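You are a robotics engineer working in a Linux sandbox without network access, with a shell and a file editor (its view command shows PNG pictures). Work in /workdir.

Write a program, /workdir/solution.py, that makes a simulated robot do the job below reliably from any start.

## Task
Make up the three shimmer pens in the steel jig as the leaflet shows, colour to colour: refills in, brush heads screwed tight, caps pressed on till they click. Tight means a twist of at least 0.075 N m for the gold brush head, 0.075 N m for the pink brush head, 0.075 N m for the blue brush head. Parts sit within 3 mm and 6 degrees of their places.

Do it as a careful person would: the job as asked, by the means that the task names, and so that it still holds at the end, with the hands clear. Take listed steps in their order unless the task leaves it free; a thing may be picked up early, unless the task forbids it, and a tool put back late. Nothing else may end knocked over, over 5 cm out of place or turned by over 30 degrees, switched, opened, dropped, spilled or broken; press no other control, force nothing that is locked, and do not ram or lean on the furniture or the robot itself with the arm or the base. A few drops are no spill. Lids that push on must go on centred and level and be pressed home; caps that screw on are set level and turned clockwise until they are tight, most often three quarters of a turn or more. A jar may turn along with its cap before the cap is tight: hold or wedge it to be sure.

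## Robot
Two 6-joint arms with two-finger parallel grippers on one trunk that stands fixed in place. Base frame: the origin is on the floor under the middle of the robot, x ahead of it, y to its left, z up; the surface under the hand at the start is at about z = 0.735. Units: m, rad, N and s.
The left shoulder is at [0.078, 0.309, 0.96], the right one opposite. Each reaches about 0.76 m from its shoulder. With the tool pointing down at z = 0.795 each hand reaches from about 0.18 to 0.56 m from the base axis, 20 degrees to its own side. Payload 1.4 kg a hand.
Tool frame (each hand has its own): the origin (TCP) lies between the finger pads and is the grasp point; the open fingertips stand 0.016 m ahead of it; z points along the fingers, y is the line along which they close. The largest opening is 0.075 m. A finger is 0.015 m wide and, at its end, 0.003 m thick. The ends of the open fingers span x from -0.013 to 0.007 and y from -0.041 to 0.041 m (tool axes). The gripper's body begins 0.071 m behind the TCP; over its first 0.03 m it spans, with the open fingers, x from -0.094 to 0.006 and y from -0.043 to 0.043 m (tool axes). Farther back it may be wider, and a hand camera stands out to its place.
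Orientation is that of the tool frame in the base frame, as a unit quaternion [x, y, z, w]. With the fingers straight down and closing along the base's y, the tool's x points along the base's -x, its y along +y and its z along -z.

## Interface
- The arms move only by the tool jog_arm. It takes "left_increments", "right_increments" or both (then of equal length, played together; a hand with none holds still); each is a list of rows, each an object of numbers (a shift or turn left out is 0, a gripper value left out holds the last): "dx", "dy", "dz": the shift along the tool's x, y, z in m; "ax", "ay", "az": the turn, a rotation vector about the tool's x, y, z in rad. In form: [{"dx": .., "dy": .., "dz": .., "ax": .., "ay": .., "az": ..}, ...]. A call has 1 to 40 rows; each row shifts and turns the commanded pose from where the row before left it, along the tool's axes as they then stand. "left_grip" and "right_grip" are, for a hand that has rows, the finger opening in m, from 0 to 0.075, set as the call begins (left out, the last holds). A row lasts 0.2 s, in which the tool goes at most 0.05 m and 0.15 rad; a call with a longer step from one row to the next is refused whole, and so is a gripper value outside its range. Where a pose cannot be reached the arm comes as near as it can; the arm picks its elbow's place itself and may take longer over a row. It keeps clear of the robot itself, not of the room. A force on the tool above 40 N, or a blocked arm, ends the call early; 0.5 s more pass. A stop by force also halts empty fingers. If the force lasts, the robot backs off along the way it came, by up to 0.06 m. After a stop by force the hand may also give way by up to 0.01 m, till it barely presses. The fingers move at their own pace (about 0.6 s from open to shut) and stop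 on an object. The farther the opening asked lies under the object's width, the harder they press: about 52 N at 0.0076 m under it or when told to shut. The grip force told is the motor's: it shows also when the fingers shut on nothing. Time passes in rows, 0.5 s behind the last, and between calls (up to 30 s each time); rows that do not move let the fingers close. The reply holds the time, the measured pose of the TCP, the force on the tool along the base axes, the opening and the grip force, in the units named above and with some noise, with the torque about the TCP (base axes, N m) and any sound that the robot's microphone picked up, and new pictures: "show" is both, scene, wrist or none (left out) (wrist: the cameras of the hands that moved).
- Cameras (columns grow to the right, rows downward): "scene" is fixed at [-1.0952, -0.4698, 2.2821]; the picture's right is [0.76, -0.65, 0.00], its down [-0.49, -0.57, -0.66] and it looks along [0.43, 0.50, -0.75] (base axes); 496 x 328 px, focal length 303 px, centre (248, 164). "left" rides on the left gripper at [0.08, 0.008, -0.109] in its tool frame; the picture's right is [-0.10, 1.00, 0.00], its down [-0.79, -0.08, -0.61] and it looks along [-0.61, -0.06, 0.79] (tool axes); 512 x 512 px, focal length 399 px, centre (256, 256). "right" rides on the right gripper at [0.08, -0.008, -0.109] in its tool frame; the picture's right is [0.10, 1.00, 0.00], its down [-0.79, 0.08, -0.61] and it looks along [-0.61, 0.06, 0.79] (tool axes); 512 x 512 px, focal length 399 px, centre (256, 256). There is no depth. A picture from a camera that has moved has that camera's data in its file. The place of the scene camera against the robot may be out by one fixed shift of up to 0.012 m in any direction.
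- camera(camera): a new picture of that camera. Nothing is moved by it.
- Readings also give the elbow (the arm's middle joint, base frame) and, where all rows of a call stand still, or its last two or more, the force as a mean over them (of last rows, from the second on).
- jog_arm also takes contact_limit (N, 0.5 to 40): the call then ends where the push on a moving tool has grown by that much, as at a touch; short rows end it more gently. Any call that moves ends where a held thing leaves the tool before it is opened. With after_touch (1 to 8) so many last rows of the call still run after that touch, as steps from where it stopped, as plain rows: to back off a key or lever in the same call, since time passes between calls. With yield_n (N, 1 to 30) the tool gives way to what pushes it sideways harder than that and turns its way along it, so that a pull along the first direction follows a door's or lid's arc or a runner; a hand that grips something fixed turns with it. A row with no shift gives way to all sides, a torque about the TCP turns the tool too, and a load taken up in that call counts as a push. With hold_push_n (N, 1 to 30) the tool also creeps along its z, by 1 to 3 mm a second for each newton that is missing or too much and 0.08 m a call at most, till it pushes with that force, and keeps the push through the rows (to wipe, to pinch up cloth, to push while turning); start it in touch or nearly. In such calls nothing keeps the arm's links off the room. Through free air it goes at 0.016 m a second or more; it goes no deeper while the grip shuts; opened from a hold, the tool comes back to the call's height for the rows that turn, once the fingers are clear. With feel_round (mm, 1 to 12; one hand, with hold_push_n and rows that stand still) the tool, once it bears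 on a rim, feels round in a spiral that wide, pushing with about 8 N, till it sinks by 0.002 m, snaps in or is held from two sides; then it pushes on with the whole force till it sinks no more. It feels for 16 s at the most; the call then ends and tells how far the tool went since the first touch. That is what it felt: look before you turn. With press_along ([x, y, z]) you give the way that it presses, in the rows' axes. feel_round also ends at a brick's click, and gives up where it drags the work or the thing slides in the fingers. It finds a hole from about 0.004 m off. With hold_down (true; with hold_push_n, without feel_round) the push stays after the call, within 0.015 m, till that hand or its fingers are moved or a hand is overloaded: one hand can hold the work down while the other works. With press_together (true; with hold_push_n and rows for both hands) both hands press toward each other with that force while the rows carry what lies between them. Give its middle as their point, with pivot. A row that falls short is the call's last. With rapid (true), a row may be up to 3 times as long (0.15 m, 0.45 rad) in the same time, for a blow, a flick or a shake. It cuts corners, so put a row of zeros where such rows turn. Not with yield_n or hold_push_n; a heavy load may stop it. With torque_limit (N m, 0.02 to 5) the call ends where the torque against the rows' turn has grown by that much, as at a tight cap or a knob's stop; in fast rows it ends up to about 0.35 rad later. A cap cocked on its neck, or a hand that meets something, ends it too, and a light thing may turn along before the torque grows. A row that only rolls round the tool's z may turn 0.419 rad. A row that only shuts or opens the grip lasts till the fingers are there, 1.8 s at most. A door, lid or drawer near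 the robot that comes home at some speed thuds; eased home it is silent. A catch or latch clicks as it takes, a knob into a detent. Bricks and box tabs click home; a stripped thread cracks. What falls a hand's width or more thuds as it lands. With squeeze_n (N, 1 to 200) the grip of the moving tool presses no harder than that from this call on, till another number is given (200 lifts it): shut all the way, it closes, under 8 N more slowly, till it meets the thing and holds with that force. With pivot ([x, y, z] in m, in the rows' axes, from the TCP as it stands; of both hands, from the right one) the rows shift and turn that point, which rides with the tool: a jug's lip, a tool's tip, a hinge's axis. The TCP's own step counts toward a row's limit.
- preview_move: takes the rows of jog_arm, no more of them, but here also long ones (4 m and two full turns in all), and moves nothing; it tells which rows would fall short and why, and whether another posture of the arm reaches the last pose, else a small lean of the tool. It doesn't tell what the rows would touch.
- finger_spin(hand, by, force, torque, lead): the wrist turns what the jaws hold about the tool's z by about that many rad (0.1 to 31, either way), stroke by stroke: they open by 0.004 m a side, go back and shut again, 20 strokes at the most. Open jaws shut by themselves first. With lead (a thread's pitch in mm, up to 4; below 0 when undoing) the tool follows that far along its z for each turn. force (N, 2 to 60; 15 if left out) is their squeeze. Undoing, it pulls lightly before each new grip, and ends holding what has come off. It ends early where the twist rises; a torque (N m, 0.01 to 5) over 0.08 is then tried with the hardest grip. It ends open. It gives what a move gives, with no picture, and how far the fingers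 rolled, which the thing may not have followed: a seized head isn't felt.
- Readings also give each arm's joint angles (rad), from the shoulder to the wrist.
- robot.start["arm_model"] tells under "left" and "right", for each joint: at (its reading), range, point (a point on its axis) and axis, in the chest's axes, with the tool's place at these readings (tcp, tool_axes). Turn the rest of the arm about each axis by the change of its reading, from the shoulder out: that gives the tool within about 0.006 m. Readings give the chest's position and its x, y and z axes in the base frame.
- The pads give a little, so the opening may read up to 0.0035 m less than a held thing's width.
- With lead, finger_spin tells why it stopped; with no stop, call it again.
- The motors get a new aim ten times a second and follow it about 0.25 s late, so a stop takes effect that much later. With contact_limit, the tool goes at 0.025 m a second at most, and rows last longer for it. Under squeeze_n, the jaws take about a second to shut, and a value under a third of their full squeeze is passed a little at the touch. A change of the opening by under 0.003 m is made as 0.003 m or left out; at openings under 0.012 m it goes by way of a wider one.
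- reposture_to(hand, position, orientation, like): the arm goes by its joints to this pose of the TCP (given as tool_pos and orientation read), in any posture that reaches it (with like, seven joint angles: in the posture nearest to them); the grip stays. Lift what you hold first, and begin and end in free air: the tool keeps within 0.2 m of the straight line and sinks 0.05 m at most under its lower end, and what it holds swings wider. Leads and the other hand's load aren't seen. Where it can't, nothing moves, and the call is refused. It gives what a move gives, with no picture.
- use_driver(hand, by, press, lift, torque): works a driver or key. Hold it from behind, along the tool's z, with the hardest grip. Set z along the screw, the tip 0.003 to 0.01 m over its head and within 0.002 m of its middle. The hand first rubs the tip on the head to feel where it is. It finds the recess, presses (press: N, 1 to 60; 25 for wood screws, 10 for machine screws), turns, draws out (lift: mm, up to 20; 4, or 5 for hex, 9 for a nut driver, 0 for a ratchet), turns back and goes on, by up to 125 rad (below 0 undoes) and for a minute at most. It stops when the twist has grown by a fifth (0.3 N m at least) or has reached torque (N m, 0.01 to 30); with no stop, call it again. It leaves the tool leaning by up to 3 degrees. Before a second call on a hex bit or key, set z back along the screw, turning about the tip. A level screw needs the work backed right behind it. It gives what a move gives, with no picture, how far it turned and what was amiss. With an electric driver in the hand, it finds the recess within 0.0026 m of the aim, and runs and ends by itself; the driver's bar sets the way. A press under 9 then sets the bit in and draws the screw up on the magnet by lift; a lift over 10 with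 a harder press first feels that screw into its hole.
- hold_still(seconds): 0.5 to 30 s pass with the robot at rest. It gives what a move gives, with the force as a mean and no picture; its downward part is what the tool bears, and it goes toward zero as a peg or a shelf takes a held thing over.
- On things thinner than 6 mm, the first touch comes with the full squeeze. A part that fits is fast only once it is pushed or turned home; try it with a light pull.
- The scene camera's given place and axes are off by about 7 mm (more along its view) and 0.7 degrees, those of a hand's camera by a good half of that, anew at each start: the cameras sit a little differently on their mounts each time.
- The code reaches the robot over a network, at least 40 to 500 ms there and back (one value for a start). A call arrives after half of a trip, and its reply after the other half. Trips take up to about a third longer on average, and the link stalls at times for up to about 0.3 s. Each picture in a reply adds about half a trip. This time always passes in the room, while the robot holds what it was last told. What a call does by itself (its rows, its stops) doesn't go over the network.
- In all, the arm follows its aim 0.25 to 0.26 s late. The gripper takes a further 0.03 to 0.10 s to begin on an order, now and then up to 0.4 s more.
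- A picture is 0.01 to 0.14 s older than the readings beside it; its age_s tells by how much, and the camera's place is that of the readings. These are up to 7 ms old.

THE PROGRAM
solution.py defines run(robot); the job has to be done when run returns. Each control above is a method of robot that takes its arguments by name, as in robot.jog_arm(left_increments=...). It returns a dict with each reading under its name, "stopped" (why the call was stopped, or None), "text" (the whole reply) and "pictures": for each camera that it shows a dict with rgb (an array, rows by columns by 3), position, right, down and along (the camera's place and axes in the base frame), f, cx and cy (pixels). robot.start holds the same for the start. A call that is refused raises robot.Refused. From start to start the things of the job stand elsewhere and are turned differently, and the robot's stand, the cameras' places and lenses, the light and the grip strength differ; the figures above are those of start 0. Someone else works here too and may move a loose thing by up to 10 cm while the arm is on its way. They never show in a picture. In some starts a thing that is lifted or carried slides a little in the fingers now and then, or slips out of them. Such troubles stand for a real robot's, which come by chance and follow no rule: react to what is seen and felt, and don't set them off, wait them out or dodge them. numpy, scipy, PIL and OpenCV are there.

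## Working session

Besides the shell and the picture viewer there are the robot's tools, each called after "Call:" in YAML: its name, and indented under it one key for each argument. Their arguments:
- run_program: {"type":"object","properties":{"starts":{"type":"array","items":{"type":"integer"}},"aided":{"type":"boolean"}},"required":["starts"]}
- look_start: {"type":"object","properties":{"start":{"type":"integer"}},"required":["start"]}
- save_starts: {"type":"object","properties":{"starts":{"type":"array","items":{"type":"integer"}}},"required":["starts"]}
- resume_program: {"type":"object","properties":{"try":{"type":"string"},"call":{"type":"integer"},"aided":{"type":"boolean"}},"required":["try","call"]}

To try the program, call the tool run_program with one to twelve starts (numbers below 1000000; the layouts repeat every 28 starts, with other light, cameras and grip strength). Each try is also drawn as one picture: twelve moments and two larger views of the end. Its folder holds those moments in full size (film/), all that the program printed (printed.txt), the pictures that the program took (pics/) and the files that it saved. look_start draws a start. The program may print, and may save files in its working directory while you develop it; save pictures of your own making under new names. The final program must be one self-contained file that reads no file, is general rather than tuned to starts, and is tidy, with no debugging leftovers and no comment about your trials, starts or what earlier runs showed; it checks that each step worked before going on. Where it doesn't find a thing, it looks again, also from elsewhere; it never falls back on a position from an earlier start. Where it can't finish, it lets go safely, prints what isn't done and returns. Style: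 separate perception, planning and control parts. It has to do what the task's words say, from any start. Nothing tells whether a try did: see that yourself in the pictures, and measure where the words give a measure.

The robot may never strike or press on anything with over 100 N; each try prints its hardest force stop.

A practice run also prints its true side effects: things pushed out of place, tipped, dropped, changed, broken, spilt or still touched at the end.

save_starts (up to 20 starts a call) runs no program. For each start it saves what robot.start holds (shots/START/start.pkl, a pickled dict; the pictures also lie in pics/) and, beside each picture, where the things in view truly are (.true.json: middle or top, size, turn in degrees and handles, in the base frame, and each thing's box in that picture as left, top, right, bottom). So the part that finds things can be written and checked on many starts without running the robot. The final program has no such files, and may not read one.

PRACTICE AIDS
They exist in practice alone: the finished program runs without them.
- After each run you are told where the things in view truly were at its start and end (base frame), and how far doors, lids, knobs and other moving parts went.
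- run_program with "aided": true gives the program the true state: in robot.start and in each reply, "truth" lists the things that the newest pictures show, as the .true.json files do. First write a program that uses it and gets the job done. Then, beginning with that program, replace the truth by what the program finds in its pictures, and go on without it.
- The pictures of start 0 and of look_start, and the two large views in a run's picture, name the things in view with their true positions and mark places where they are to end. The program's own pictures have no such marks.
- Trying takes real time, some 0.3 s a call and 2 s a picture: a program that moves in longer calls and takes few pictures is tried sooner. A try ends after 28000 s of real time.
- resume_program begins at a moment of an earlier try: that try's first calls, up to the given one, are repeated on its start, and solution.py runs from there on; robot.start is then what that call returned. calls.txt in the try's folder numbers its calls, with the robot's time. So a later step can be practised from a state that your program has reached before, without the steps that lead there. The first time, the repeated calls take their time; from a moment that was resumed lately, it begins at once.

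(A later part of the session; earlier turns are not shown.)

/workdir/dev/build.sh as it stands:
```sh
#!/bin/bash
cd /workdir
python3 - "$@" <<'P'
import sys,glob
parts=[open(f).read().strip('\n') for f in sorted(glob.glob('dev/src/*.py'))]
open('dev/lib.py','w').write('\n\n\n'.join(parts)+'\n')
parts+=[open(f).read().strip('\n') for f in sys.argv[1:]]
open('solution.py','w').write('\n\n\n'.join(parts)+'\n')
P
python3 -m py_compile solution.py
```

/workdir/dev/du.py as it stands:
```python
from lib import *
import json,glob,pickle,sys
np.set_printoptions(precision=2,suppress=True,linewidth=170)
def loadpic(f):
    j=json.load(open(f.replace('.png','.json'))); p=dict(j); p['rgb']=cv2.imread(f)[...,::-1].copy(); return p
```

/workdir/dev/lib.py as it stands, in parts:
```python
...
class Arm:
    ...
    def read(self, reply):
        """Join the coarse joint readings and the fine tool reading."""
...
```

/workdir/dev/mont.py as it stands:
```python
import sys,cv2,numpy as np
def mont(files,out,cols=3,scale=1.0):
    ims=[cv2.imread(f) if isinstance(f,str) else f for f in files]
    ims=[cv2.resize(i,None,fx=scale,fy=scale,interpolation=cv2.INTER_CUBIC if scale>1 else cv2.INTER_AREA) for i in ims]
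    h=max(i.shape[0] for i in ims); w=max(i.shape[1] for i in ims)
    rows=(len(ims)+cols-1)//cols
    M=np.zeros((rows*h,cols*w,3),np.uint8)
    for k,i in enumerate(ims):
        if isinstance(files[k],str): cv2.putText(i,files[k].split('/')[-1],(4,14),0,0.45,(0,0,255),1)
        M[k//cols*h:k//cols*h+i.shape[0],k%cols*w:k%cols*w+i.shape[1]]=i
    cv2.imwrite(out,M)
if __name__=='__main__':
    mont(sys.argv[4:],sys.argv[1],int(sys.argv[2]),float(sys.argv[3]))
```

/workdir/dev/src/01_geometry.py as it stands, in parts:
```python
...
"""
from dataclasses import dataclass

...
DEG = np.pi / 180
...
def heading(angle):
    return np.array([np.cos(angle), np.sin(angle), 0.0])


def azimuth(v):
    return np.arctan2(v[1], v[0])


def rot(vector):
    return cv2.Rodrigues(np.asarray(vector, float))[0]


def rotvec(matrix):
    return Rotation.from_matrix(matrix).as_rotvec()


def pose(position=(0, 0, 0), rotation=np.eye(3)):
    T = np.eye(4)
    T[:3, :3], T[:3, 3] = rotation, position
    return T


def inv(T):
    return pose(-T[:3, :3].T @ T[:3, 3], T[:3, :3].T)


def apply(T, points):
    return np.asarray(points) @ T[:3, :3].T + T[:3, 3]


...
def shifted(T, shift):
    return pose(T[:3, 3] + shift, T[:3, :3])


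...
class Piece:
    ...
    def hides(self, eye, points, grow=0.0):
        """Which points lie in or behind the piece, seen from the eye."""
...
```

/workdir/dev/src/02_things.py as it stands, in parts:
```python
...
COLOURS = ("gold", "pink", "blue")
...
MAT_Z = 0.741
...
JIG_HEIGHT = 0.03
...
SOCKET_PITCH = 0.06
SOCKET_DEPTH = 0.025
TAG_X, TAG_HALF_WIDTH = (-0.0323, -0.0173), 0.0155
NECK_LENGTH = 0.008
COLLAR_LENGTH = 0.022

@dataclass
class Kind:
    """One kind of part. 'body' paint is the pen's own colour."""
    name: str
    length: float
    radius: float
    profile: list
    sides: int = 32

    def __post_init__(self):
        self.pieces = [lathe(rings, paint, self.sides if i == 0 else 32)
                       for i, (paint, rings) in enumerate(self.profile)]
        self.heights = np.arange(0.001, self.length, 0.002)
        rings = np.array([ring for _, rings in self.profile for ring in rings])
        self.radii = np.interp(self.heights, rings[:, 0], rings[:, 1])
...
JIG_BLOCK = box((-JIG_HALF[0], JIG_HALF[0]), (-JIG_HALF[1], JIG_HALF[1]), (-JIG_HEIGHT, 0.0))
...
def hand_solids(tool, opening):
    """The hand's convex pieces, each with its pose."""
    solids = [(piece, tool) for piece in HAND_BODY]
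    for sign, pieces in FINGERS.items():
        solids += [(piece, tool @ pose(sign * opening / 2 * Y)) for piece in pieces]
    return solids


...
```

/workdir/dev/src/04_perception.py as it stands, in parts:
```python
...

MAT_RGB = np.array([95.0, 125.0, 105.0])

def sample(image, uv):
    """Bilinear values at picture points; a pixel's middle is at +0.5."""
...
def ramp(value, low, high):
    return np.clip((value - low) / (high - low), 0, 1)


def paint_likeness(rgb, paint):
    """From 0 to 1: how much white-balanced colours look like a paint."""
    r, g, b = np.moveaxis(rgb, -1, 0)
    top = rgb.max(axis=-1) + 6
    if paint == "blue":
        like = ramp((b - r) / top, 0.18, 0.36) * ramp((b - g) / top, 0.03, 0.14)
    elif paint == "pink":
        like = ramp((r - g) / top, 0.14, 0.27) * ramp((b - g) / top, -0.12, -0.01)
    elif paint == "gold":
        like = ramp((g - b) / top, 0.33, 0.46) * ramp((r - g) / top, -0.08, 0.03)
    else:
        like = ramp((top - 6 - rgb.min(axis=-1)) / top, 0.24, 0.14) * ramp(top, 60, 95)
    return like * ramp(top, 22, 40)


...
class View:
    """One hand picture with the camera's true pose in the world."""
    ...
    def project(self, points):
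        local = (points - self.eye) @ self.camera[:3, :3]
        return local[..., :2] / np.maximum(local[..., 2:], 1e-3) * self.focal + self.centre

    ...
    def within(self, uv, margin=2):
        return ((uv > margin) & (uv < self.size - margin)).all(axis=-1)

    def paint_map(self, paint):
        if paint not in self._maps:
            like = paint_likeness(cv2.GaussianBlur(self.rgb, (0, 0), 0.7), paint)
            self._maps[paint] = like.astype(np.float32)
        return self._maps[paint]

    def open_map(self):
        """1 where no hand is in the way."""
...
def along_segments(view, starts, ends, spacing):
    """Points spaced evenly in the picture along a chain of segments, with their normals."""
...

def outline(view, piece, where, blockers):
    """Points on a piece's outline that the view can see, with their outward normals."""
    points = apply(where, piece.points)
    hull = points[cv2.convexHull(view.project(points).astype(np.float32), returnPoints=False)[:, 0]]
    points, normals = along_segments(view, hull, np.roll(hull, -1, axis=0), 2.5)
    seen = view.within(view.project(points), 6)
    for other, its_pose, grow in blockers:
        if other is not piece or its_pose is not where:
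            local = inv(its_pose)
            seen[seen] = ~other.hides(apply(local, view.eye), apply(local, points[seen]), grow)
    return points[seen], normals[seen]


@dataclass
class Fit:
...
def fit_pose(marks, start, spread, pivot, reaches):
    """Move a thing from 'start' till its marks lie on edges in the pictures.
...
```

Call:
run_program:
  starts: [1,3,6,10,13,16,19,22,25,27]
  aided: true

```text
start 1: the program ran to its end; ended at 75 s after 61 calls; force stops 0; side effects: none; picture: runs/019_start1/film.png
truly, at the start (base frame, m): gold pen barrel middle [0.47, 0.2, 0.783], turned -90.0 degrees; gold shimmer refill middle [0.57, 0.145, 0.783], turned -90.0 degrees; pink pen barrel middle [0.47, 0.145, 0.783], turned -90.0 degrees; blue pen barrel middle [0.47, 0.255, 0.783], turned -90.0 degrees; gold brush head middle [0.538, -0.283, 0.752], turned -138.0 degrees; gold pen cap middle [0.578, -0.289, 0.752], turned 150.0 degrees; pink brush head middle [0.318, -0.143, 0.743], turned -45.0 degrees; pink pen cap middle [0.597, -0.438, 0.746], turned -99.0 degrees; blue brush head middle [0.41, -0.264, 0.752], turned -161.0 degrees; blue pen cap middle [0.627, -0.261, 0.752], turned -143.0 degrees; steel pen jig middle [0.505, -0.02, 0.756], turned -90.0 degrees; green project board middle [0.555, -0.02, 0.749], turned -90.0 degrees
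truly, at the end (base frame, m): gold pen barrel middle [0.47, 0.2, 0.783], turned -90.0 degrees; gold shimmer refill middle [0.57, 0.145, 0.783], turned -90.0 degrees; pink pen barrel middle [0.47, 0.145, 0.783], turned -90.0 degrees; pink shimmer refill middle [0.57, 0.255, 0.783], turned -90.0 degrees; blue pen barrel middle [0.47, 0.255, 0.783], turned -90.0 degrees; blue shimmer refill middle [0.57, 0.2, 0.783], turned -90.0 degrees; pink pen cap middle [0.597, -0.438, 0.746], turned -99.0 degrees; blue brush head middle [0.41, -0.264, 0.752], turned -161.0 degrees; blue pen cap middle [0.627, -0.261, 0.752], turned -143.0 degrees; blue t-shirt middle [0.391, -0.756, 0.765], its own corners (two of the hem, then the upper outer ends) [[0.359, -0.768, 0.744], [0.385, -0.775, 0.736], [0.449, -0.843, 0.736], [0.364, -0.657, 0.737]], the middle of its top edge [0.435, -0.74, 0.737], 21% lying open; steel pen jig middle [0.505, -0.02, 0.756], turned -90.0 degrees; green project board middle [0.555, -0.02, 0.749], turned -90.0 degrees

start 3: the program ran to its end; ended at 71 s after 61 calls; force stops 0; side effects: none; picture: runs/019_start3/film.png
truly, at the start (base frame, m): gold pen barrel middle [0.47, 0.25, 0.783], turned -90.0 degrees; pink shimmer refill middle [0.57, 0.305, 0.783], turned -90.0 degrees; blue pen barrel middle [0.47, 0.305, 0.783], turned -90.0 degrees; gold pen cap middle [0.517, -0.144, 0.752], turned -41.0 degrees; blue brush head middle [0.371, -0.249, 0.746], turned -121.0 degrees; blue t-shirt middle [0.391, -0.706, 0.765], its own corners (two of the hem, then the upper outer ends) [[0.359, -0.718, 0.744], [0.385, -0.725, 0.736], [0.449, -0.793, 0.736], [0.364, -0.607, 0.737]], the middle of its top edge [0.435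, -0.69, 0.737], 21% lying open
truly, at the end (base frame, m): gold pen barrel middle [0.47, 0.25, 0.783], turned -90.0 degrees; gold shimmer refill middle [0.57, 0.195, 0.783], turned -90.0 degrees; pink pen barrel middle [0.47, 0.195, 0.783], turned -90.0 degrees; pink shimmer refill middle [0.57, 0.305, 0.783], turned -90.0 degrees; blue pen barrel middle [0.47, 0.305, 0.783], turned -90.0 degrees; blue shimmer refill middle [0.57, 0.25, 0.783], turned -90.0 degrees; pink brush head middle [0.444, -0.095, 0.752], turned -169.0 degrees; pink pen cap middle [0.654, -0.11, 0.752], turned -93.0 degrees; steel pen jig middle [0.505, 0.03, 0.756], turned -90.0 degrees; blue t-shirt middle [0.391, -0.706, 0.765], its own corners (two of the hem, then the upper outer ends) [[0.359, -0.718, 0.744], [0.385, -0.725, 0.736], [0.449, -0.793, 0.736], [0.364, -0.607, 0.737]], the middle of its top edge [0.435, -0.69, 0.737], 21% lying open; green project board middle [0.555, 0.03, 0.749], turned -90.0 degrees

start 6: the program ran to its end; ended at 90 s after 61 calls; force stops 0; side effects: none; picture: runs/019_start6/film.png
truly, at the start (base frame, m): gold pen barrel middle [0.47, 0.25, 0.783], turned -90.0 degrees; gold shimmer refill middle [0.57, 0.195, 0.783], turned -90.0 degrees; pink pen barrel middle [0.47, 0.195, 0.783], turned -90.0 degrees; blue pen barrel middle [0.47, 0.305, 0.783], turned -90.0 degrees; gold brush head middle [0.408, -0.224, 0.752], turned -173.0 degrees; gold pen cap middle [0.575, -0.083, 0.752], turned -44.0 degrees; pink brush head middle [0.416, -0.116, 0.752], turned 146.0 degrees; pink pen cap middle [0.624, -0.286, 0.752], turned -8.0 degrees; blue brush head middle [0.412, -0.321, 0.745], turned -143.0 degrees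; blue pen cap middle [0.635, -0.125, 0.752], turned 22.0 degrees; steel pen jig middle [0.505, 0.03, 0.756], turned -90.0 degrees; green project board middle [0.555, 0.03, 0.749], turned -90.0 degrees
truly, at the end (base frame, m): gold pen barrel middle [0.47, 0.25, 0.783], turned -90.0 degrees; gold shimmer refill middle [0.57, 0.195, 0.783], turned -90.0 degrees; pink pen barrel middle [0.47, 0.195, 0.783], turned -90.0 degrees; pink shimmer refill middle [0.57, 0.305, 0.783], turned -90.0 degrees; blue pen barrel middle [0.47, 0.305, 0.783], turned -90.0 degrees; blue shimmer refill middle [0.57, 0.25, 0.783], turned -90.0 degrees; gold brush head middle [0.408, -0.224, 0.752], turned -173.0 degrees; gold pen cap middle [0.575, -0.083, 0.752], turned -44.0 degrees; pink brush head middle [0.416, -0.116, 0.752], turned 146.0 degrees; pink pen cap middle [0.624, -0.286, 0.752], turned -8.0 degrees; blue brush head middle [0.412, -0.321, 0.745], turned -143.0 degrees; blue pen cap middle [0.635, -0.125, 0.752], turned 22.0 degrees; steel pen jig middle [0.505, 0.03, 0.756], turned -90.0 degrees; green project board middle [0.555, 0.03, 0.749], turned -90.0 degrees; blue t-shirt middle [0.391, -0.706, 0.765], its own corners (two of the hem, then the upper outer ends) [[0.359, -0.718, 0.744], [0.385, -0.724, 0.736], [0.45, -0.793, 0.736], [0.364, -0.607, 0.737]], the middle of its top edge [0.435, -0.69, 0.737], 21% lying open

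start 10: the program ran to its end; ended at 65 s after 61 calls; force stops 0; side effects: none; picture: runs/019_start10/film.png
truly, at the start (base frame, m): gold pen barrel middle [0.47, 0.1, 0.783], turned -90.0 degrees; pink pen barrel middle [0.47, 0.045, 0.783], turned -90.0 degrees; blue pen barrel middle [0.47, 0.155, 0.783], turned -90.0 degrees; blue shimmer refill middle [0.57, 0.1, 0.783], turned -90.0 degrees; gold brush head middle [0.343, -0.307, 0.743], turned 28.0 degrees; gold pen cap middle [0.619, -0.28, 0.752], turned -148.0 degrees; pink brush head middle [0.4, -0.252, 0.752], turned -127.0 degrees; pink pen cap middle [0.521, -0.289, 0.752], turned -22.0 degrees; blue brush head middle [0.463, -0.44, 0.752], turned -76.0 degrees; blue pen cap middle [0.662, -0.369, 0.752], turned 56.0 degrees; steel pen jig middle [0.505, -0.12, 0.756], turned -90.0 degrees; green project board middle [0.555, -0.12, 0.749], turned -90.0 degrees
truly, at the end (base frame, m): gold pen barrel middle [0.47, 0.1, 0.783], turned -90.0 degrees; gold shimmer refill middle [0.57, 0.045, 0.783], turned -90.0 degrees; pink pen barrel middle [0.47, 0.045, 0.783], turned -90.0 degrees; pink shimmer refill middle [0.57, 0.155, 0.783], turned -90.0 degrees; blue pen barrel middle [0.47, 0.155, 0.783], turned -90.0 degrees; blue shimmer refill middle [0.57, 0.1, 0.783], turned -90.0 degrees; gold brush head middle [0.343, -0.307, 0.743], turned 28.0 degrees; gold pen cap middle [0.619, -0.28, 0.752], turned -148.0 degrees; pink pen cap middle [0.521, -0.289, 0.752], turned -22.0 degrees; blue brush head middle [0.463, -0.44, 0.752], turned -76.0 degrees; blue pen cap middle [0.662, -0.369, 0.752], turned 56.0 degrees; steel pen jig middle [0.505, -0.12, 0.756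], turned -90.0 degrees

start 13: the program ran to its end; ended at 75 s after 61 calls; force stops 0; side effects: none; picture: runs/019_start13/film.png
truly, at the start (base frame, m): pink pen barrel middle [0.47, 0.245, 0.783], turned -90.0 degrees; pink shimmer refill middle [0.57, 0.355, 0.783], turned -90.0 degrees; gold brush head middle [0.324, -0.218, 0.743], turned -113.0 degrees; pink pen cap middle [0.583, -0.303, 0.746], turned -69.0 degrees; blue brush head middle [0.533, -0.286, 0.744], turned -137.0 degrees; blue pen cap middle [0.603, -0.039, 0.752], turned 13.0 degrees; blue t-shirt middle [0.391, -0.656, 0.765], its own corners (two of the hem, then the upper outer ends) [[0.359, -0.668, 0.744], [0.385, -0.674, 0.736], [0.449, -0.743, 0.736], [0.364, -0.557, 0.737]], the middle of its top edge [0.435, -0.64, 0.737], 21% lying open
truly, at the end (base frame, m): gold pen barrel middle [0.47, 0.3, 0.783], turned -90.0 degrees; gold shimmer refill middle [0.57, 0.245, 0.783], turned -90.0 degrees; pink pen barrel middle [0.47, 0.245, 0.783], turned -90.0 degrees; pink shimmer refill middle [0.57, 0.355, 0.783], turned -90.0 degrees; blue pen barrel middle [0.47, 0.355, 0.783], turned -90.0 degrees; blue shimmer refill middle [0.57, 0.3, 0.783], turned -90.0 degrees; pink pen cap middle [0.583, -0.303, 0.746], turned -69.0 degrees; blue brush head middle [0.533, -0.286, 0.744], turned -137.0 degrees; steel pen jig middle [0.505, 0.08, 0.756], turned -90.0 degrees; green project board middle [0.555, 0.08, 0.749], turned -90.0 degrees; blue t-shirt middle [0.391, -0.656, 0.765], its own corners (two of the hem, then the upper outer ends) [[0.359, -0.668, 0.744], [0.385, -0.674, 0.736], [0.449, -0.743, 0.736], [0.364, -0.557, 0.737]], the middle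 of its top edge [0.435, -0.64, 0.737], 21% lying open

start 16: the program ran to its end; ended at 72 s after 61 calls; force stops 0; side effects: none; picture: runs/019_start16/film.png
truly, at the start (base frame, m): gold pen barrel middle [0.47, 0.3, 0.783], turned -90.0 degrees; pink pen barrel middle [0.47, 0.245, 0.783], turned -90.0 degrees; pink shimmer refill middle [0.57, 0.355, 0.783], turned -90.0 degrees; blue pen barrel middle [0.47, 0.355, 0.783], turned -90.0 degrees; gold brush head middle [0.526, -0.164, 0.752], turned 54.0 degrees; pink pen cap middle [0.613, -0.103, 0.752], turned -8.0 degrees; blue brush head middle [0.376, -0.195, 0.745], turned 117.0 degrees; blue t-shirt middle [0.391, -0.656, 0.765], its own corners (two of the hem, then the upper outer ends) [[0.359, -0.668, 0.744], [0.385, -0.674, 0.736], [0.449, -0.743, 0.736], [0.364, -0.557, 0.737]], the middle of its top edge [0.435, -0.64, 0.737], 21% lying open
truly, at the end (base frame, m): gold pen barrel middle [0.47, 0.3, 0.783], turned -90.0 degrees; gold shimmer refill middle [0.57, 0.245, 0.783], turned -90.0 degrees; pink pen barrel middle [0.47, 0.245, 0.783], turned -90.0 degrees; pink shimmer refill middle [0.57, 0.355, 0.783], turned -90.0 degrees; blue pen barrel middle [0.47, 0.355, 0.783], turned -90.0 degrees; blue shimmer refill middle [0.57, 0.3, 0.783], turned -90.0 degrees; steel pen jig middle [0.505, 0.08, 0.756], turned -90.0 degrees; blue t-shirt middle [0.391, -0.656, 0.765], its own corners (two of the hem, then the upper outer ends) [[0.359, -0.668, 0.744], [0.385, -0.674, 0.736], [0.449, -0.743, 0.736], [0.364, -0.557, 0.737]], the middle of its top edge [0.435, -0.64, 0.737], 21% lying open; green project board middle [0.555, 0.08, 0.749], turned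 -90.0 degrees

start 19: the program ran to its end; ended at 70 s after 61 calls; force stops 0; side effects: none; picture: runs/019_start19/film.png
truly, at the start (base frame, m): gold pen barrel middle [0.47, 0.25, 0.783], turned -90.0 degrees; pink pen barrel middle [0.47, 0.195, 0.783], turned -90.0 degrees; pink shimmer refill middle [0.57, 0.305, 0.783], turned -90.0 degrees; blue pen barrel middle [0.47, 0.305, 0.783], turned -90.0 degrees; gold brush head middle [0.345, -0.232, 0.743], turned -8.0 degrees; gold pen cap middle [0.554, -0.091, 0.751], turned -169.0 degrees; pink brush head middle [0.4, -0.081, 0.752], turned 142.0 degrees; blue brush head middle [0.434, -0.178, 0.752], turned -104.0 degrees; blue pen cap middle [0.66, -0.227, 0.752], turned -73.0 degrees; steel pen jig middle [0.505, 0.03, 0.756], turned -90.0 degrees; green project board middle [0.555, 0.03, 0.749], turned -90.0 degrees
truly, at the end (base frame, m): gold pen barrel middle [0.47, 0.25, 0.783], turned -90.0 degrees; gold shimmer refill middle [0.57, 0.195, 0.783], turned -90.0 degrees; pink pen barrel middle [0.47, 0.195, 0.783], turned -90.0 degrees; pink shimmer refill middle [0.57, 0.305, 0.783], turned -90.0 degrees; blue pen barrel middle [0.47, 0.305, 0.783], turned -90.0 degrees; blue shimmer refill middle [0.57, 0.25, 0.783], turned -90.0 degrees; pink brush head middle [0.4, -0.081, 0.752], turned 142.0 degrees; pink pen cap middle [0.571, -0.332, 0.748], turned -150.0 degrees; blue brush head middle [0.434, -0.178, 0.752], turned -104.0 degrees; blue pen cap middle [0.66, -0.227, 0.752], turned -73.0 degrees; steel pen jig middle [0.505, 0.03, 0.756], turned -90.0 degrees; blue t-shirt middle [0.391, -0.706, 0.765], its own corners (two of the hem, then the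 upper outer ends) [[0.359, -0.718, 0.744], [0.385, -0.724, 0.736], [0.45, -0.793, 0.736], [0.364, -0.607, 0.737]], the middle of its top edge [0.435, -0.69, 0.737], 21% lying open; green project board middle [0.555, 0.03, 0.749], turned -90.0 degrees

start 22: the program ran to its end; ended at 87 s after 61 calls; force stops 0; side effects: none; picture: runs/019_start22/film.png
truly, at the start (base frame, m): gold pen barrel middle [0.47, 0.15, 0.783], turned -90.0 degrees; pink pen barrel middle [0.47, 0.095, 0.783], turned -90.0 degrees; blue pen barrel middle [0.47, 0.205, 0.783], turned -90.0 degrees; blue shimmer refill middle [0.57, 0.15, 0.783], turned -90.0 degrees; gold brush head middle [0.465, -0.298, 0.752], turned 153.0 degrees; gold pen cap middle [0.643, -0.236, 0.752], turned -129.0 degrees; pink brush head middle [0.399, -0.224, 0.752], turned -62.0 degrees; pink pen cap middle [0.617, -0.313, 0.752], turned 79.0 degrees; blue brush head middle [0.38, -0.356, 0.743], turned -86.0 degrees; blue pen cap middle [0.56, -0.257, 0.752], turned -149.0 degrees; steel pen jig middle [0.505, -0.07, 0.756], turned -90.0 degrees; green project board middle [0.555, -0.07, 0.749], turned -90.0 degrees
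truly, at the end (base frame, m): gold pen barrel middle [0.47, 0.15, 0.783], turned -90.0 degrees; gold shimmer refill middle [0.57, 0.095, 0.783], turned -90.0 degrees; pink pen barrel middle [0.47, 0.095, 0.783], turned -90.0 degrees; pink shimmer refill middle [0.57, 0.205, 0.783], turned -90.0 degrees; blue pen barrel middle [0.47, 0.205, 0.783], turned -90.0 degrees; blue shimmer refill middle [0.57, 0.15, 0.783], turned -90.0 degrees; gold brush head middle [0.465, -0.298, 0.752], turned 153.0 degrees; gold pen cap middle [0.643, -0.236, 0.752], turned -129.0 degrees; pink brush head middle [0.399, -0.224, 0.752], turned -62.0 degrees; pink pen cap middle [0.617, -0.313, 0.752], turned 79.0 degrees; blue brush head middle [0.38, -0.356, 0.743], turned -86.0 degrees; blue pen cap middle [0.56, -0.257, 0.752], turned -149.0 degrees; steel pen jig middle [0.505, -0.07, 0.756], turned -90.0 degrees; green project board middle [0.555, -0.07, 0.749], turned -90.0 degrees

start 25: the program ran to its end; ended at 72 s after 61 calls; force stops 0; side effects: none; picture: runs/019_start25/film.png
truly, at the start (base frame, m): gold pen barrel middle [0.47, 0.3, 0.783], turned -90.0 degrees; pink pen barrel middle [0.47, 0.245, 0.783], turned -90.0 degrees; pink shimmer refill middle [0.57, 0.355, 0.783], turned -90.0 degrees; blue pen barrel middle [0.47, 0.355, 0.783], turned -90.0 degrees; gold brush head middle [0.422, -0.22, 0.752], turned -164.0 degrees; pink pen cap middle [0.636, -0.083, 0.752], turned 6.0 degrees; blue pen cap middle [0.528, -0.101, 0.752], turned -23.0 degrees; blue t-shirt middle [0.391, -0.656, 0.765], its own corners (two of the hem, then the upper outer ends) [[0.359, -0.668, 0.744], [0.385, -0.674, 0.736], [0.449, -0.743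, 0.736], [0.364, -0.557, 0.737]], the middle of its top edge [0.435, -0.64, 0.737], 21% lying open
truly, at the end (base frame, m): gold pen barrel middle [0.47, 0.3, 0.783], turned -90.0 degrees; gold shimmer refill middle [0.57, 0.245, 0.783], turned -90.0 degrees; pink pen barrel middle [0.47, 0.245, 0.783], turned -90.0 degrees; pink shimmer refill middle [0.57, 0.355, 0.783], turned -90.0 degrees; blue pen barrel middle [0.47, 0.355, 0.783], turned -90.0 degrees; blue shimmer refill middle [0.57, 0.3, 0.783], turned -90.0 degrees; blue t-shirt middle [0.391, -0.656, 0.765], its own corners (two of the hem, then the upper outer ends) [[0.359, -0.668, 0.744], [0.385, -0.674, 0.736], [0.449, -0.743, 0.736], [0.364, -0.557, 0.737]], the middle of its top edge [0.435, -0.64, 0.737], 21% lying open; steel pen jig middle [0.505, 0.08, 0.756], turned -90.0 degrees; green project board middle [0.555, 0.08, 0.749], turned -90.0 degrees

start 27: the program ran to its end; ended at 80 s after 61 calls; force stops 0; side effects: none; picture: runs/019_start27/film.png
truly, at the start (base frame, m): gold pen barrel middle [0.47, 0.2, 0.783], turned -90.0 degrees; pink pen barrel middle [0.47, 0.145, 0.783], turned -90.0 degrees; gold brush head middle [0.335, -0.21, 0.743], turned 30.0 degrees; gold pen cap middle [0.643, -0.289, 0.752], turned 75.0 degrees; pink brush head middle [0.38, -0.16, 0.745], turned 153.0 degrees; blue brush head middle [0.437, -0.234, 0.752], turned 73.0 degrees; blue t-shirt middle [0.391, -0.756, 0.765], its own corners (two of the hem, then the upper outer ends) [[0.359, -0.768, 0.744], [0.385, -0.775, 0.736], [0.449, -0.843, 0.736], [0.364, -0.657, 0.737]], the middle of its top edge [0.435, -0.74, 0.737], 21% lying open
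truly, at the end (base frame, m): gold pen barrel middle [0.47, 0.2, 0.783], turned -90.0 degrees; gold shimmer refill middle [0.57, 0.145, 0.783], turned -90.0 degrees; pink pen barrel middle [0.47, 0.145, 0.783], turned -90.0 degrees; pink shimmer refill middle [0.57, 0.255, 0.783], turned -90.0 degrees; blue pen barrel middle [0.47, 0.255, 0.783], turned -90.0 degrees; blue shimmer refill middle [0.57, 0.2, 0.783], turned -90.0 degrees; gold pen cap middle [0.643, -0.289, 0.752], turned 75.0 degrees; blue brush head middle [0.437, -0.234, 0.752], turned 73.0 degrees; blue pen cap middle [0.644, -0.233, 0.752], turned 3.0 degrees; steel pen jig middle [0.505, -0.02, 0.756], turned -90.0 degrees; green project board middle [0.555, -0.02, 0.749], turned -90.0 degrees; blue t-shirt middle [0.391, -0.756, 0.765], its own corners (two of the hem, then the upper outer ends) [[0.359, -0.768, 0.744], [0.385, -0.775, 0.736], [0.449, -0.843, 0.736], [0.364, -0.657, 0.737]], the middle of its top edge [0.435, -0.74, 0.737], 21% lying open
```

```bash
cd /workdir && cd dev && cat > t19.py <<'P'
from du import *
from mont import mont
for s in (1,3,6,10,13,16,19,22,25,27):
    d=pickle.load(open(f'../runs/019_start{s}/log.pkl','rb'))
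    I=d['info']; V=[v for v in d['views'] if 'rgb' in v]
    print(s,''.join('.G'[i[0]] for i in I),'sur',int(max(i[1] for i in I)),'cell',(np.abs([i[2] for k,i in enumerate(I) if k not in (0,7)]).max()*1e3).round(1),'sup',round(I[0][3],2),round(I[-1][3],2),len(d['truth']),np.median([v['colour'] for v in V[:7] if v['on_grid']],axis=0),np.median([v['colour'] for v in V[7:] if v['on_grid']],axis=0))
d=pickle.load(open(f'../runs/019_start27/log.pkl','rb')); V=[v for v in d['views'] if 'rgb' in v]
cv2.imwrite('/tmp/m.png',np.vstack([np.hstack([cv2.resize(v['rgb'][...,::-1],(380,380)) for v in V[k:k+5]]) for k in (0,5,10)]))
P
python3 t19.py
```

```text
1 GGGGGGGGGGGGGGG sur 6 cell 1.2 sup 0.95 0.99 16 [107.78 132.48 115.8 ] [101.14 129.07 113.51]
3 GGGGGGGGGGGGGGG sur 12 cell 1.8 sup 0.99 0.98 17 [ 93.53 111.77  93.51] [80.16 95.91 80.64]
6 GGGGGGGGGGGGGGG sur 6 cell 1.3 sup 0.99 0.99 15 [115.71 142.   121.71] [113.29 137.23 114.84]
10 GGGGGGGGGGGGGGG sur 5 cell 1.9 sup 0.98 1.0 16 [ 98.92 128.9  112.57] [109.34 137.42 117.05]
13 GGGGGGGGGGGGGGG sur 4 cell 1.5 sup 0.99 1.0 16 [ 98.99 120.08 101.96] [105.26 122.63 100.94]
16 GGGGGGGGGGGGGGG sur 8 cell 2.7 sup 0.99 0.99 16 [123.78 146.18 124.27] [ 98.19 120.54 102.01]
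19 GGGGGGGGGGGGGGG sur 5 cell 1.7 sup 0.99 0.99 16 [100.96 121.95  99.32] [ 91.32 109.32  88.01]
22 GGGGGGGGGGGGGGG sur 13 cell 1.7 sup 1.0 0.99 16 [ 98.19 118.43 100.97] [ 98.86 116.11 100.75]
25 GGGGGGGGGGGGGGG sur 7 cell 1.9 sup 0.98 0.99 16 [ 90.23 106.26  91.08] [ 92.03 106.86  89.08]
27 GGGGGGGGGGGGG.G sur 13 cell 3.1 sup 1.0 0.98 16 [119.33 149.79 131.44] [ 92.29 138.6  130.72]
```

View /tmp/m.png

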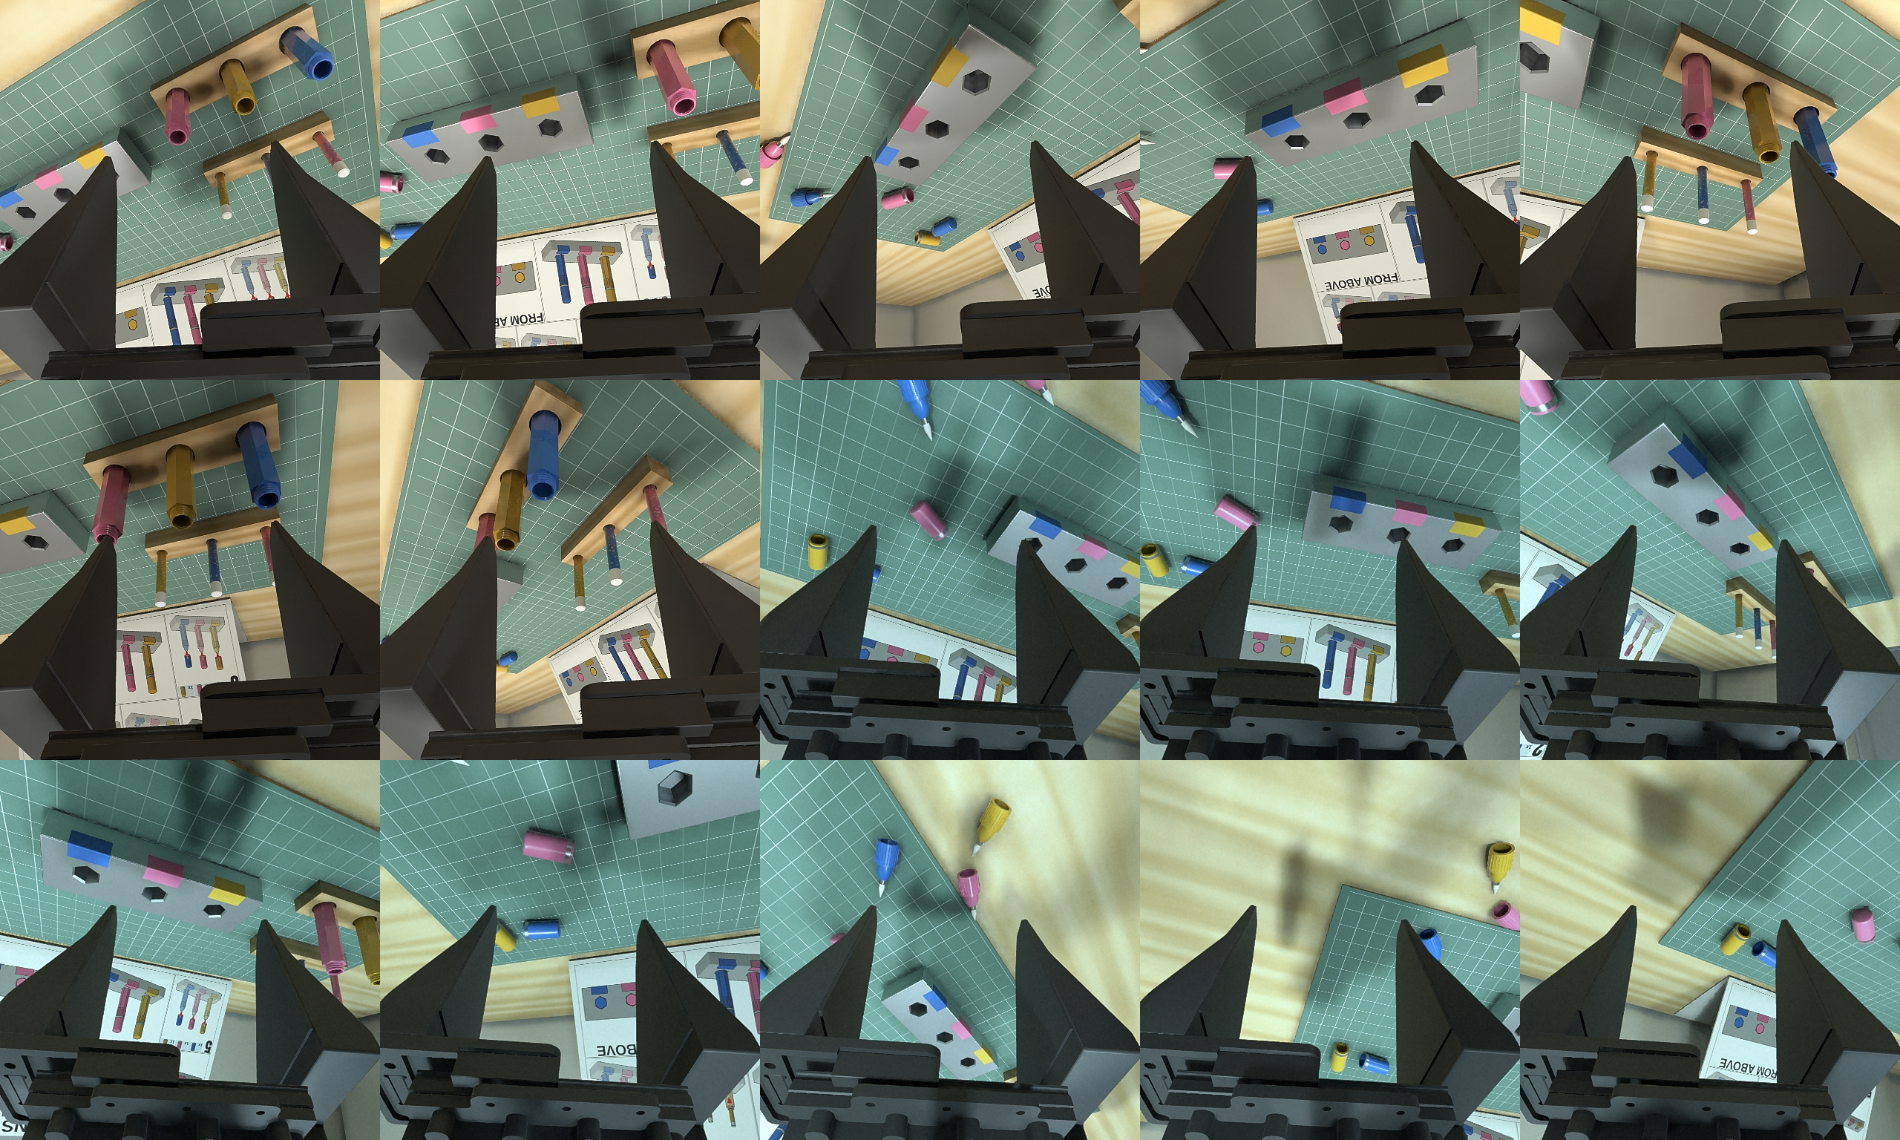

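```bash
cd /workdir/dev && python3 - <<'P'
s=open('src/04_perception.py').read()
s=s.replace("MAT_RGB = np.array([95.0, 125.0, 105.0])","MAT_RGB = np.array([104.0, 125.0, 106.0])")
s=s.replace('''    else:
        like = ramp((top - 6 - rgb''','''    elif paint == "mat":
        like = ramp((g - r) / top, 0.05, 0.1) * ramp((g - b) / top, 0.04, 0.09)
    elif paint == "dark":
        return ramp(top, 105, 70)
    else:
        like = ramp((top - 6 - rgb''')
s+='''

# ---- the jig and the mat ----

PLAN_CORNER, PLAN_STEP, PLAN_SHAPE = np.array([0.2, -0.7]), 0.002, (290, 700)


def plan_map(views, paint, z):
    """A paint's likeness over a level plane as the views show it, and how many show each place."""
    cells = np.moveaxis(np.indices(PLAN_SHAPE), 0, -1)
    points = np.dstack([PLAN_CORNER + PLAN_STEP * cells, np.full(PLAN_SHAPE, z)])
    total, seen = np.zeros(PLAN_SHAPE, np.float32), np.zeros(PLAN_SHAPE, np.float32)
    for view in views:
        uv = view.project(points)
        shown = sample(view.open_map(), uv)
        total += shown * sample(view.paint_map(paint), uv)
        seen += shown
    return total / np.maximum(seen, 1), seen


def peaks(field, least, count):
    """The places of a plan map's highest tops."""
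    cells = np.argwhere((field >= cv2.dilate(field, np.ones((11, 11)))) & (field > least))
    return PLAN_CORNER + PLAN_STEP * cells[np.argsort(-field[tuple(cells.T)])[:count]]


def fit_jig(jig, views, spread, blockers=(), reaches=(9, 5, 2.5, 2)):
    """Fit the rims of the jig's colour tags and sockets."""
    def marks(where):
        for view in views:
            for colour, y in jig.sockets.items():
                for corners, closed, paint in ((TAG_CORNERS, False, colour), (SOCKET_CORNERS, True, "dark")):
                    corners = apply(where, corners + y * Y)
                    ends = np.roll(corners, -1, axis=0)
                    points, normals = along_segments(view, *[c[:len(c) - 1 + closed] for c in (corners, ends)], 2.5)
                    seen = unhidden(view, points, [(*solid, 0.001) for solid in list(blockers) + view.hands])
                    yield view, points[seen], normals[seen], lambda rgb, paint=paint: paint_likeness(rgb, paint)
    return fit_pose(marks, jig.pose, spread, jig.pose[:3, 3], reaches)


def find_jig(views, blockers=()):
    """The jig, known by its three tags in a row with a socket beside each; or None."""
    top = MAT_Z + JIG_HEIGHT
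    tags = [peaks(cv2.blur(plan_map(views, colour, top)[0], (9, 9)), 0.35, 6) for colour in COLOURS]
    best = None
    for places in itertools.product(*tags):
        places = np.array(places)
        middle = places.mean(axis=0)
        along = np.linalg.svd(places - middle)[2][0]
        steps = np.round((places - middle) @ along / SOCKET_PITCH)
        if sorted(steps) != [-1, 0, 1] or np.abs(middle + SOCKET_PITCH * np.outer(steps, along) - places).max() > 0.009:
            continue
        for sign in (-1, 1):
            turn = rot((azimuth(sign * along) - np.pi / 2) * Z)
            jig = Jig(pose(np.r_[middle, top] - turn @ TAG_CORNERS.mean(axis=0), turn),
                      dict(zip(COLOURS, sign * steps * SOCKET_PITCH)))
            fit = fit_jig(jig, views, [0.01, 0.01, 0.0003, 0.001, 0.001, 0.1], blockers, (14, 9, 5, 2.5, 2))
            if fit.support > 0.55 and (best is None or fit.count > best[0]):
                best = fit.count, Jig(fit.pose, jig.sockets)
    return best and best[1]
'''
s=s.replace('''def outline(view, piece''','''def unhidden(view, points, blockers):
    """Which points the view shows; blockers are (piece, pose, margin)."""
    seen = view.within(view.project(points), 6)
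    for piece, where, grow in blockers:
        if seen.any():
            local = inv(where)
            seen[seen] = ~piece.hides(apply(local, view.eye), apply(local, points[seen]), grow)
    return seen


def outline(view, piece''')
a=s.index("    seen = view.within(view.project(points), 6)\n    for other, its_pose"); b=s.index("    return points[seen], normals[seen]\n\n\n@dataclass")
s=s[:a]+"    seen = unhidden(view, points, [b for b in blockers if b[0] is not piece or b[1] is not where])\n"+s[b:]
open('src/04_perception.py','w').write(s)
s=open('src/01_geometry.py').read()
s=s.replace("from dataclasses","import itertools\nfrom dataclasses")
open('src/01_geometry.py','w').write(s)
s=open('src/02_things.py').read()
s=s.replace("TAG_X, TAG_HALF_WIDTH = (-0.0323, -0.0173), 0.0155\n","""TAG_CORNERS = np.array([(-0.0323, 0.0155, 0), (-0.0173, 0.0155, 0), (-0.0173, -0.0155, 0), (-0.0323, -0.0155, 0)])
SOCKET_CORNERS = np.array([0.0125 * heading(-k * 60 * DEG) for k in range(6)])
""")
s+='''

@dataclass
class Jig:
    """Its frame lies in the middle of its top; each colour's socket is so far along its y."""
    pose: np.ndarray
    sockets: dict

    def socket(self, colour):
        return self.pose @ pose(self.sockets[colour] * Y)

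    def solids(self):
        return [(JIG_BLOCK, self.pose)]
'''
open('src/02_things.py','w').write(s)
P
cat >> du.py <<'P'
STARTS=(1,3,6,10,13,16,19,22,25,27)
def survey(s):
    d=pickle.load(open(f'/workdir/runs/019_start{s}/log.pkl','rb')); out={'left':[],'right':[]}
    for side in out:
        V=[v for v in d['views'] if 'rgb' in v and v['side']==side]
        col=np.median([v['colour'] for v in V if v['on_grid']],axis=0)
        for v in V:
            w=View(dict(rgb=v['rgb'],f=v['f'],cx=v['c'][0],cy=v['c'][1]),v['camera'].copy()); w.on_grid=v['on_grid']
            w.rgb*=MAT_RGB/col; w.hands=hand_solids(v['tool'],v['opening']); out[side].append(w)
    return out,d['truth']
def to_true(views,shift):
    for v in views:
        v.camera=shifted(v.camera,shift); v.hands=[(p,shifted(w,shift)) for p,w in v.hands]
def draw(view,solids=(),pts=None,col=(255,255,255),im=None,scale=1):
    if im is None: im=cv2.resize(np.clip(view.rgb[...,::-1],0,255).astype('u1'),None,fx=scale,fy=scale,interpolation=cv2.INTER_CUBIC)
    for p,w in solids:
        P=apply(w,p.points)
        if ((P-view.eye)@view.camera[:3,2]).min()>0.01: cv2.polylines(im,[cv2.convexHull(((view.project(P)*scale-0.5)*8).astype('i4'))],True,col,1,cv2.LINE_AA,3)
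    if pts is not None:
        for u in view.project(pts)*scale: cv2.circle(im,(int(u[0]),int(u[1])),1,col,-1)
    return im
P
cat > t20.py <<'P'
from du import *
import time
off={}
for s in STARTS:
    V,tr=survey(s); c=np.array(tr['steel pen jig']['centre']); c[2]=0.771
    for side in V:
        t=time.time(); j=find_jig(V[side][:4]); t=time.time()-t
        if j is None: print(s,side,'none'); continue
        f=fit_jig(j,V[side][:4],[0.002]*3+[0.02]*3)
        d=j.pose[:3,3]-c; lat=np.r_[0.005+np.round((d[0]-0.005)/0.02)*0.02,np.round(d[1]/0.01)*0.01,0]; off[s,side]=lat
        per=[(fit_jig(j,[v],[0.002,0.002,0.0001,0.001,0.001,0.01]).pose[:2,3]-c[:2]-lat[:2])*1e3 for v in V[side][1:4]]
        print(s,side[0],lat*1e3,(d-lat)*1e3,'free',(f.pose[:3,3]-c-lat)*1e3,rotvec(f.pose[:3,:3])*1e3,'%.2f %d'%(f.support,f.count),np.array(per).ravel().round(1),'%.1fs'%t,list(j.sockets.values())==[0.06,0,-0.06])
pickle.dump(off,open('off.pkl','wb'))
P
cd .. && dev/build.sh && cd dev && python3 t20.py
```

```text
1 left none
1 right none
3 left none
3 right none
6 left none
6 right none
10 left none
10 right none
13 left none
13 right none
16 left none
16 right none
19 left none
19 right none
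22 left none
22 right none
25 left none
25 right none
27 left none
27 right none
```

```bash
cd /workdir/dev && cat > t21.py <<'P'
from du import *
V,tr=survey(27); vs=V['left'][:4]
for c in COLOURS: print(c,peaks(cv2.blur(plan_map(vs,c,0.771)[0],(9,9)),0.35,6).ravel())
ims=[]
for v in (V['left'][1],V['left'][5],V['right'][3],V['right'][5]):
    m=np.dstack([v.paint_map(c) for c in ('blue','gold','pink')])*v.open_map()[...,None]*255
    ims.append(np.vstack([np.clip(v.rgb[:330,:,::-1],0,255),m[:330]]).astype('u1'))
cv2.imwrite('/tmp/m.png',cv2.resize(np.hstack(ims),None,fx=0.9,fy=0.9))
P
python3 t21.py
```

```text
gold [ 0.61 -0.25  0.46  0.05  0.77 -0.1   0.46  0.21  0.76  0.06  0.58  0.15]
pink [ 0.46 -0.01  0.77 -0.15  0.5  -0.15  0.74  0.02  0.37 -0.12  0.46  0.16]
blue [ 0.4  -0.2   0.41 -0.21  0.41 -0.21  0.41 -0.2   0.41 -0.2   0.41 -0.2 ]
```

View /tmp/m.png

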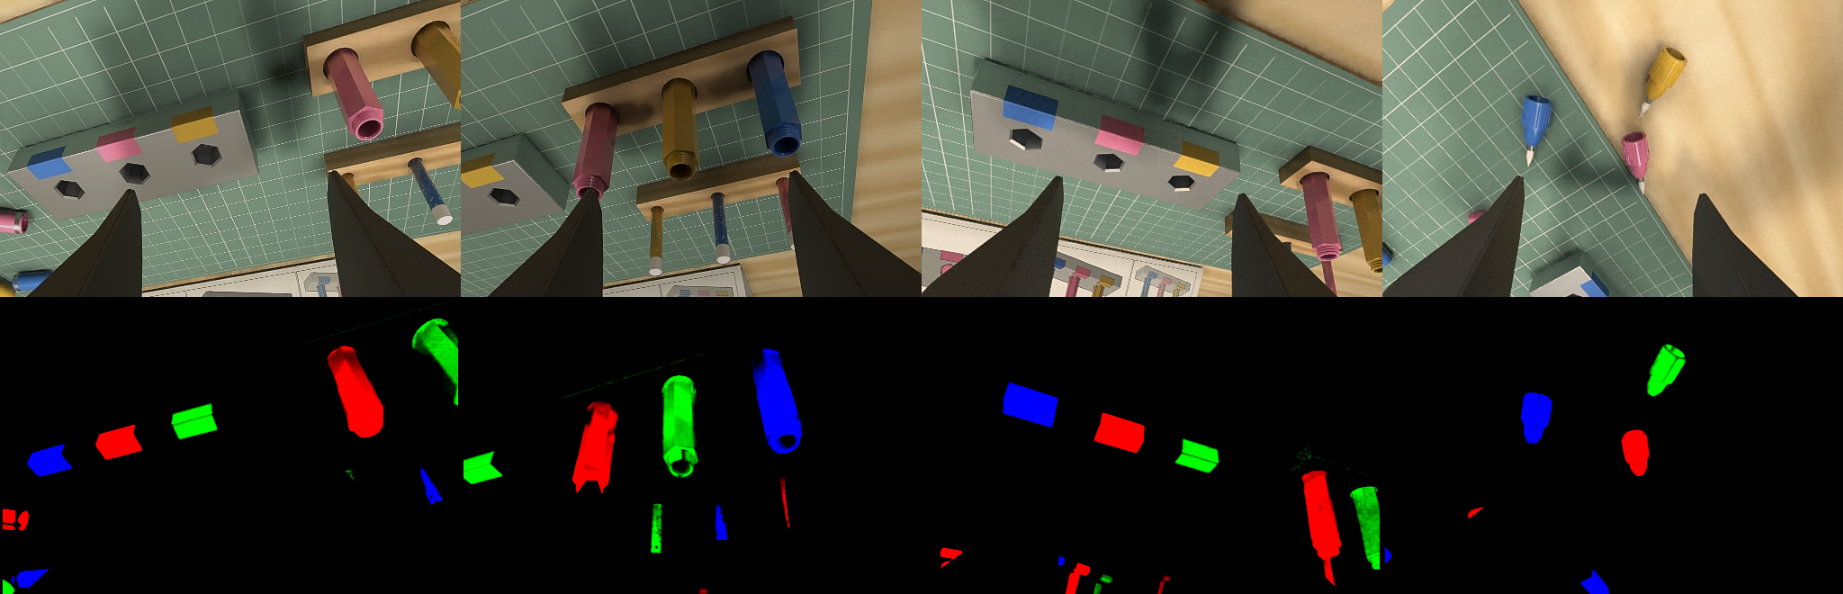

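```bash
cd /workdir/dev && python3 - <<'P'
s=open('src/04_perception.py').read()
a=s.index('def peaks('); b=s.index('def fit_jig')
s=s[:a]+'''def peaks(field, least):
    """The places of a plan map's tops."""
    field = cv2.GaussianBlur(field, (0, 0), 3)
    cells = np.argwhere((field >= cv2.dilate(field, np.ones((11, 11)))) & (field > least))
    return PLAN_CORNER + PLAN_STEP * cells[np.argsort(-field[tuple(cells.T)])[:12]]


'''+s[b:]
s=s.replace("peaks(cv2.blur(plan_map(views, colour, top)[0], (9, 9)), 0.35, 6)","peaks(plan_map(views, colour, top)[0], 0.3)")
open('src/04_perception.py','w').write(s)
P
cd .. && dev/build.sh && cd dev && python3 t20.py
```

```text
1 left none
1 right none
3 left none
3 right none
6 left none
6 right none
10 left none
10 right none
13 left none
13 right none
16 left none
16 right none
19 left none
19 right none
22 left none
22 right none
25 left none
25 right none
27 left none
27 right none
```

```bash
cd /workdir/dev && cat > t21.py <<'P'
from du import *
V,tr=survey(27); vs=V['left'][:4]
np.set_printoptions(precision=3)
for c in COLOURS: print(c,peaks(plan_map(vs,c,0.771)[0],0.3).ravel())
j=Jig(pose((0.49,-0.01,0.771)),dict(zip(COLOURS,(0.06,0,-0.06))))
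f=fit_jig(j,vs,[0.01, 0.01, 0.0003, 0.001, 0.001, 0.1],(),(14,9,5,2.5,2)); print(f.pose[:3,3],f.support,f.count)
ims=[]
for v in vs[1:]:
    P=np.vstack([apply(f.pose,np.vstack([TAG_CORNERS,SOCKET_CORNERS])+y*Y) for y in (0.06,0,-0.06)])
    u=v.project(P).mean(0)*2.5; im=draw(v,pts=P,col=(0,0,255),scale=2.5); ims.append(cv2.getRectSubPix(im,(620,420),tuple(u)))
cv2.imwrite('/tmp/m.png',np.hstack(ims))
P
python3 t21.py
```

```text
gold [ 0.614 -0.248  0.462  0.052  0.766 -0.102  0.458  0.212  0.76   0.054  0.578  0.148]
pink [ 0.77  -0.148  0.504 -0.154  0.462 -0.008  0.744  0.022  0.46   0.154  0.364 -0.126  0.778  0.006  0.58   0.272]
blue [ 0.408 -0.202  0.606 -0.196  0.462 -0.07   0.472  0.274  0.73  -0.01   0.764 -0.194  0.768 -0.026  0.594  0.226]
[ 0.49  -0.01   0.771] 0.0 0
```

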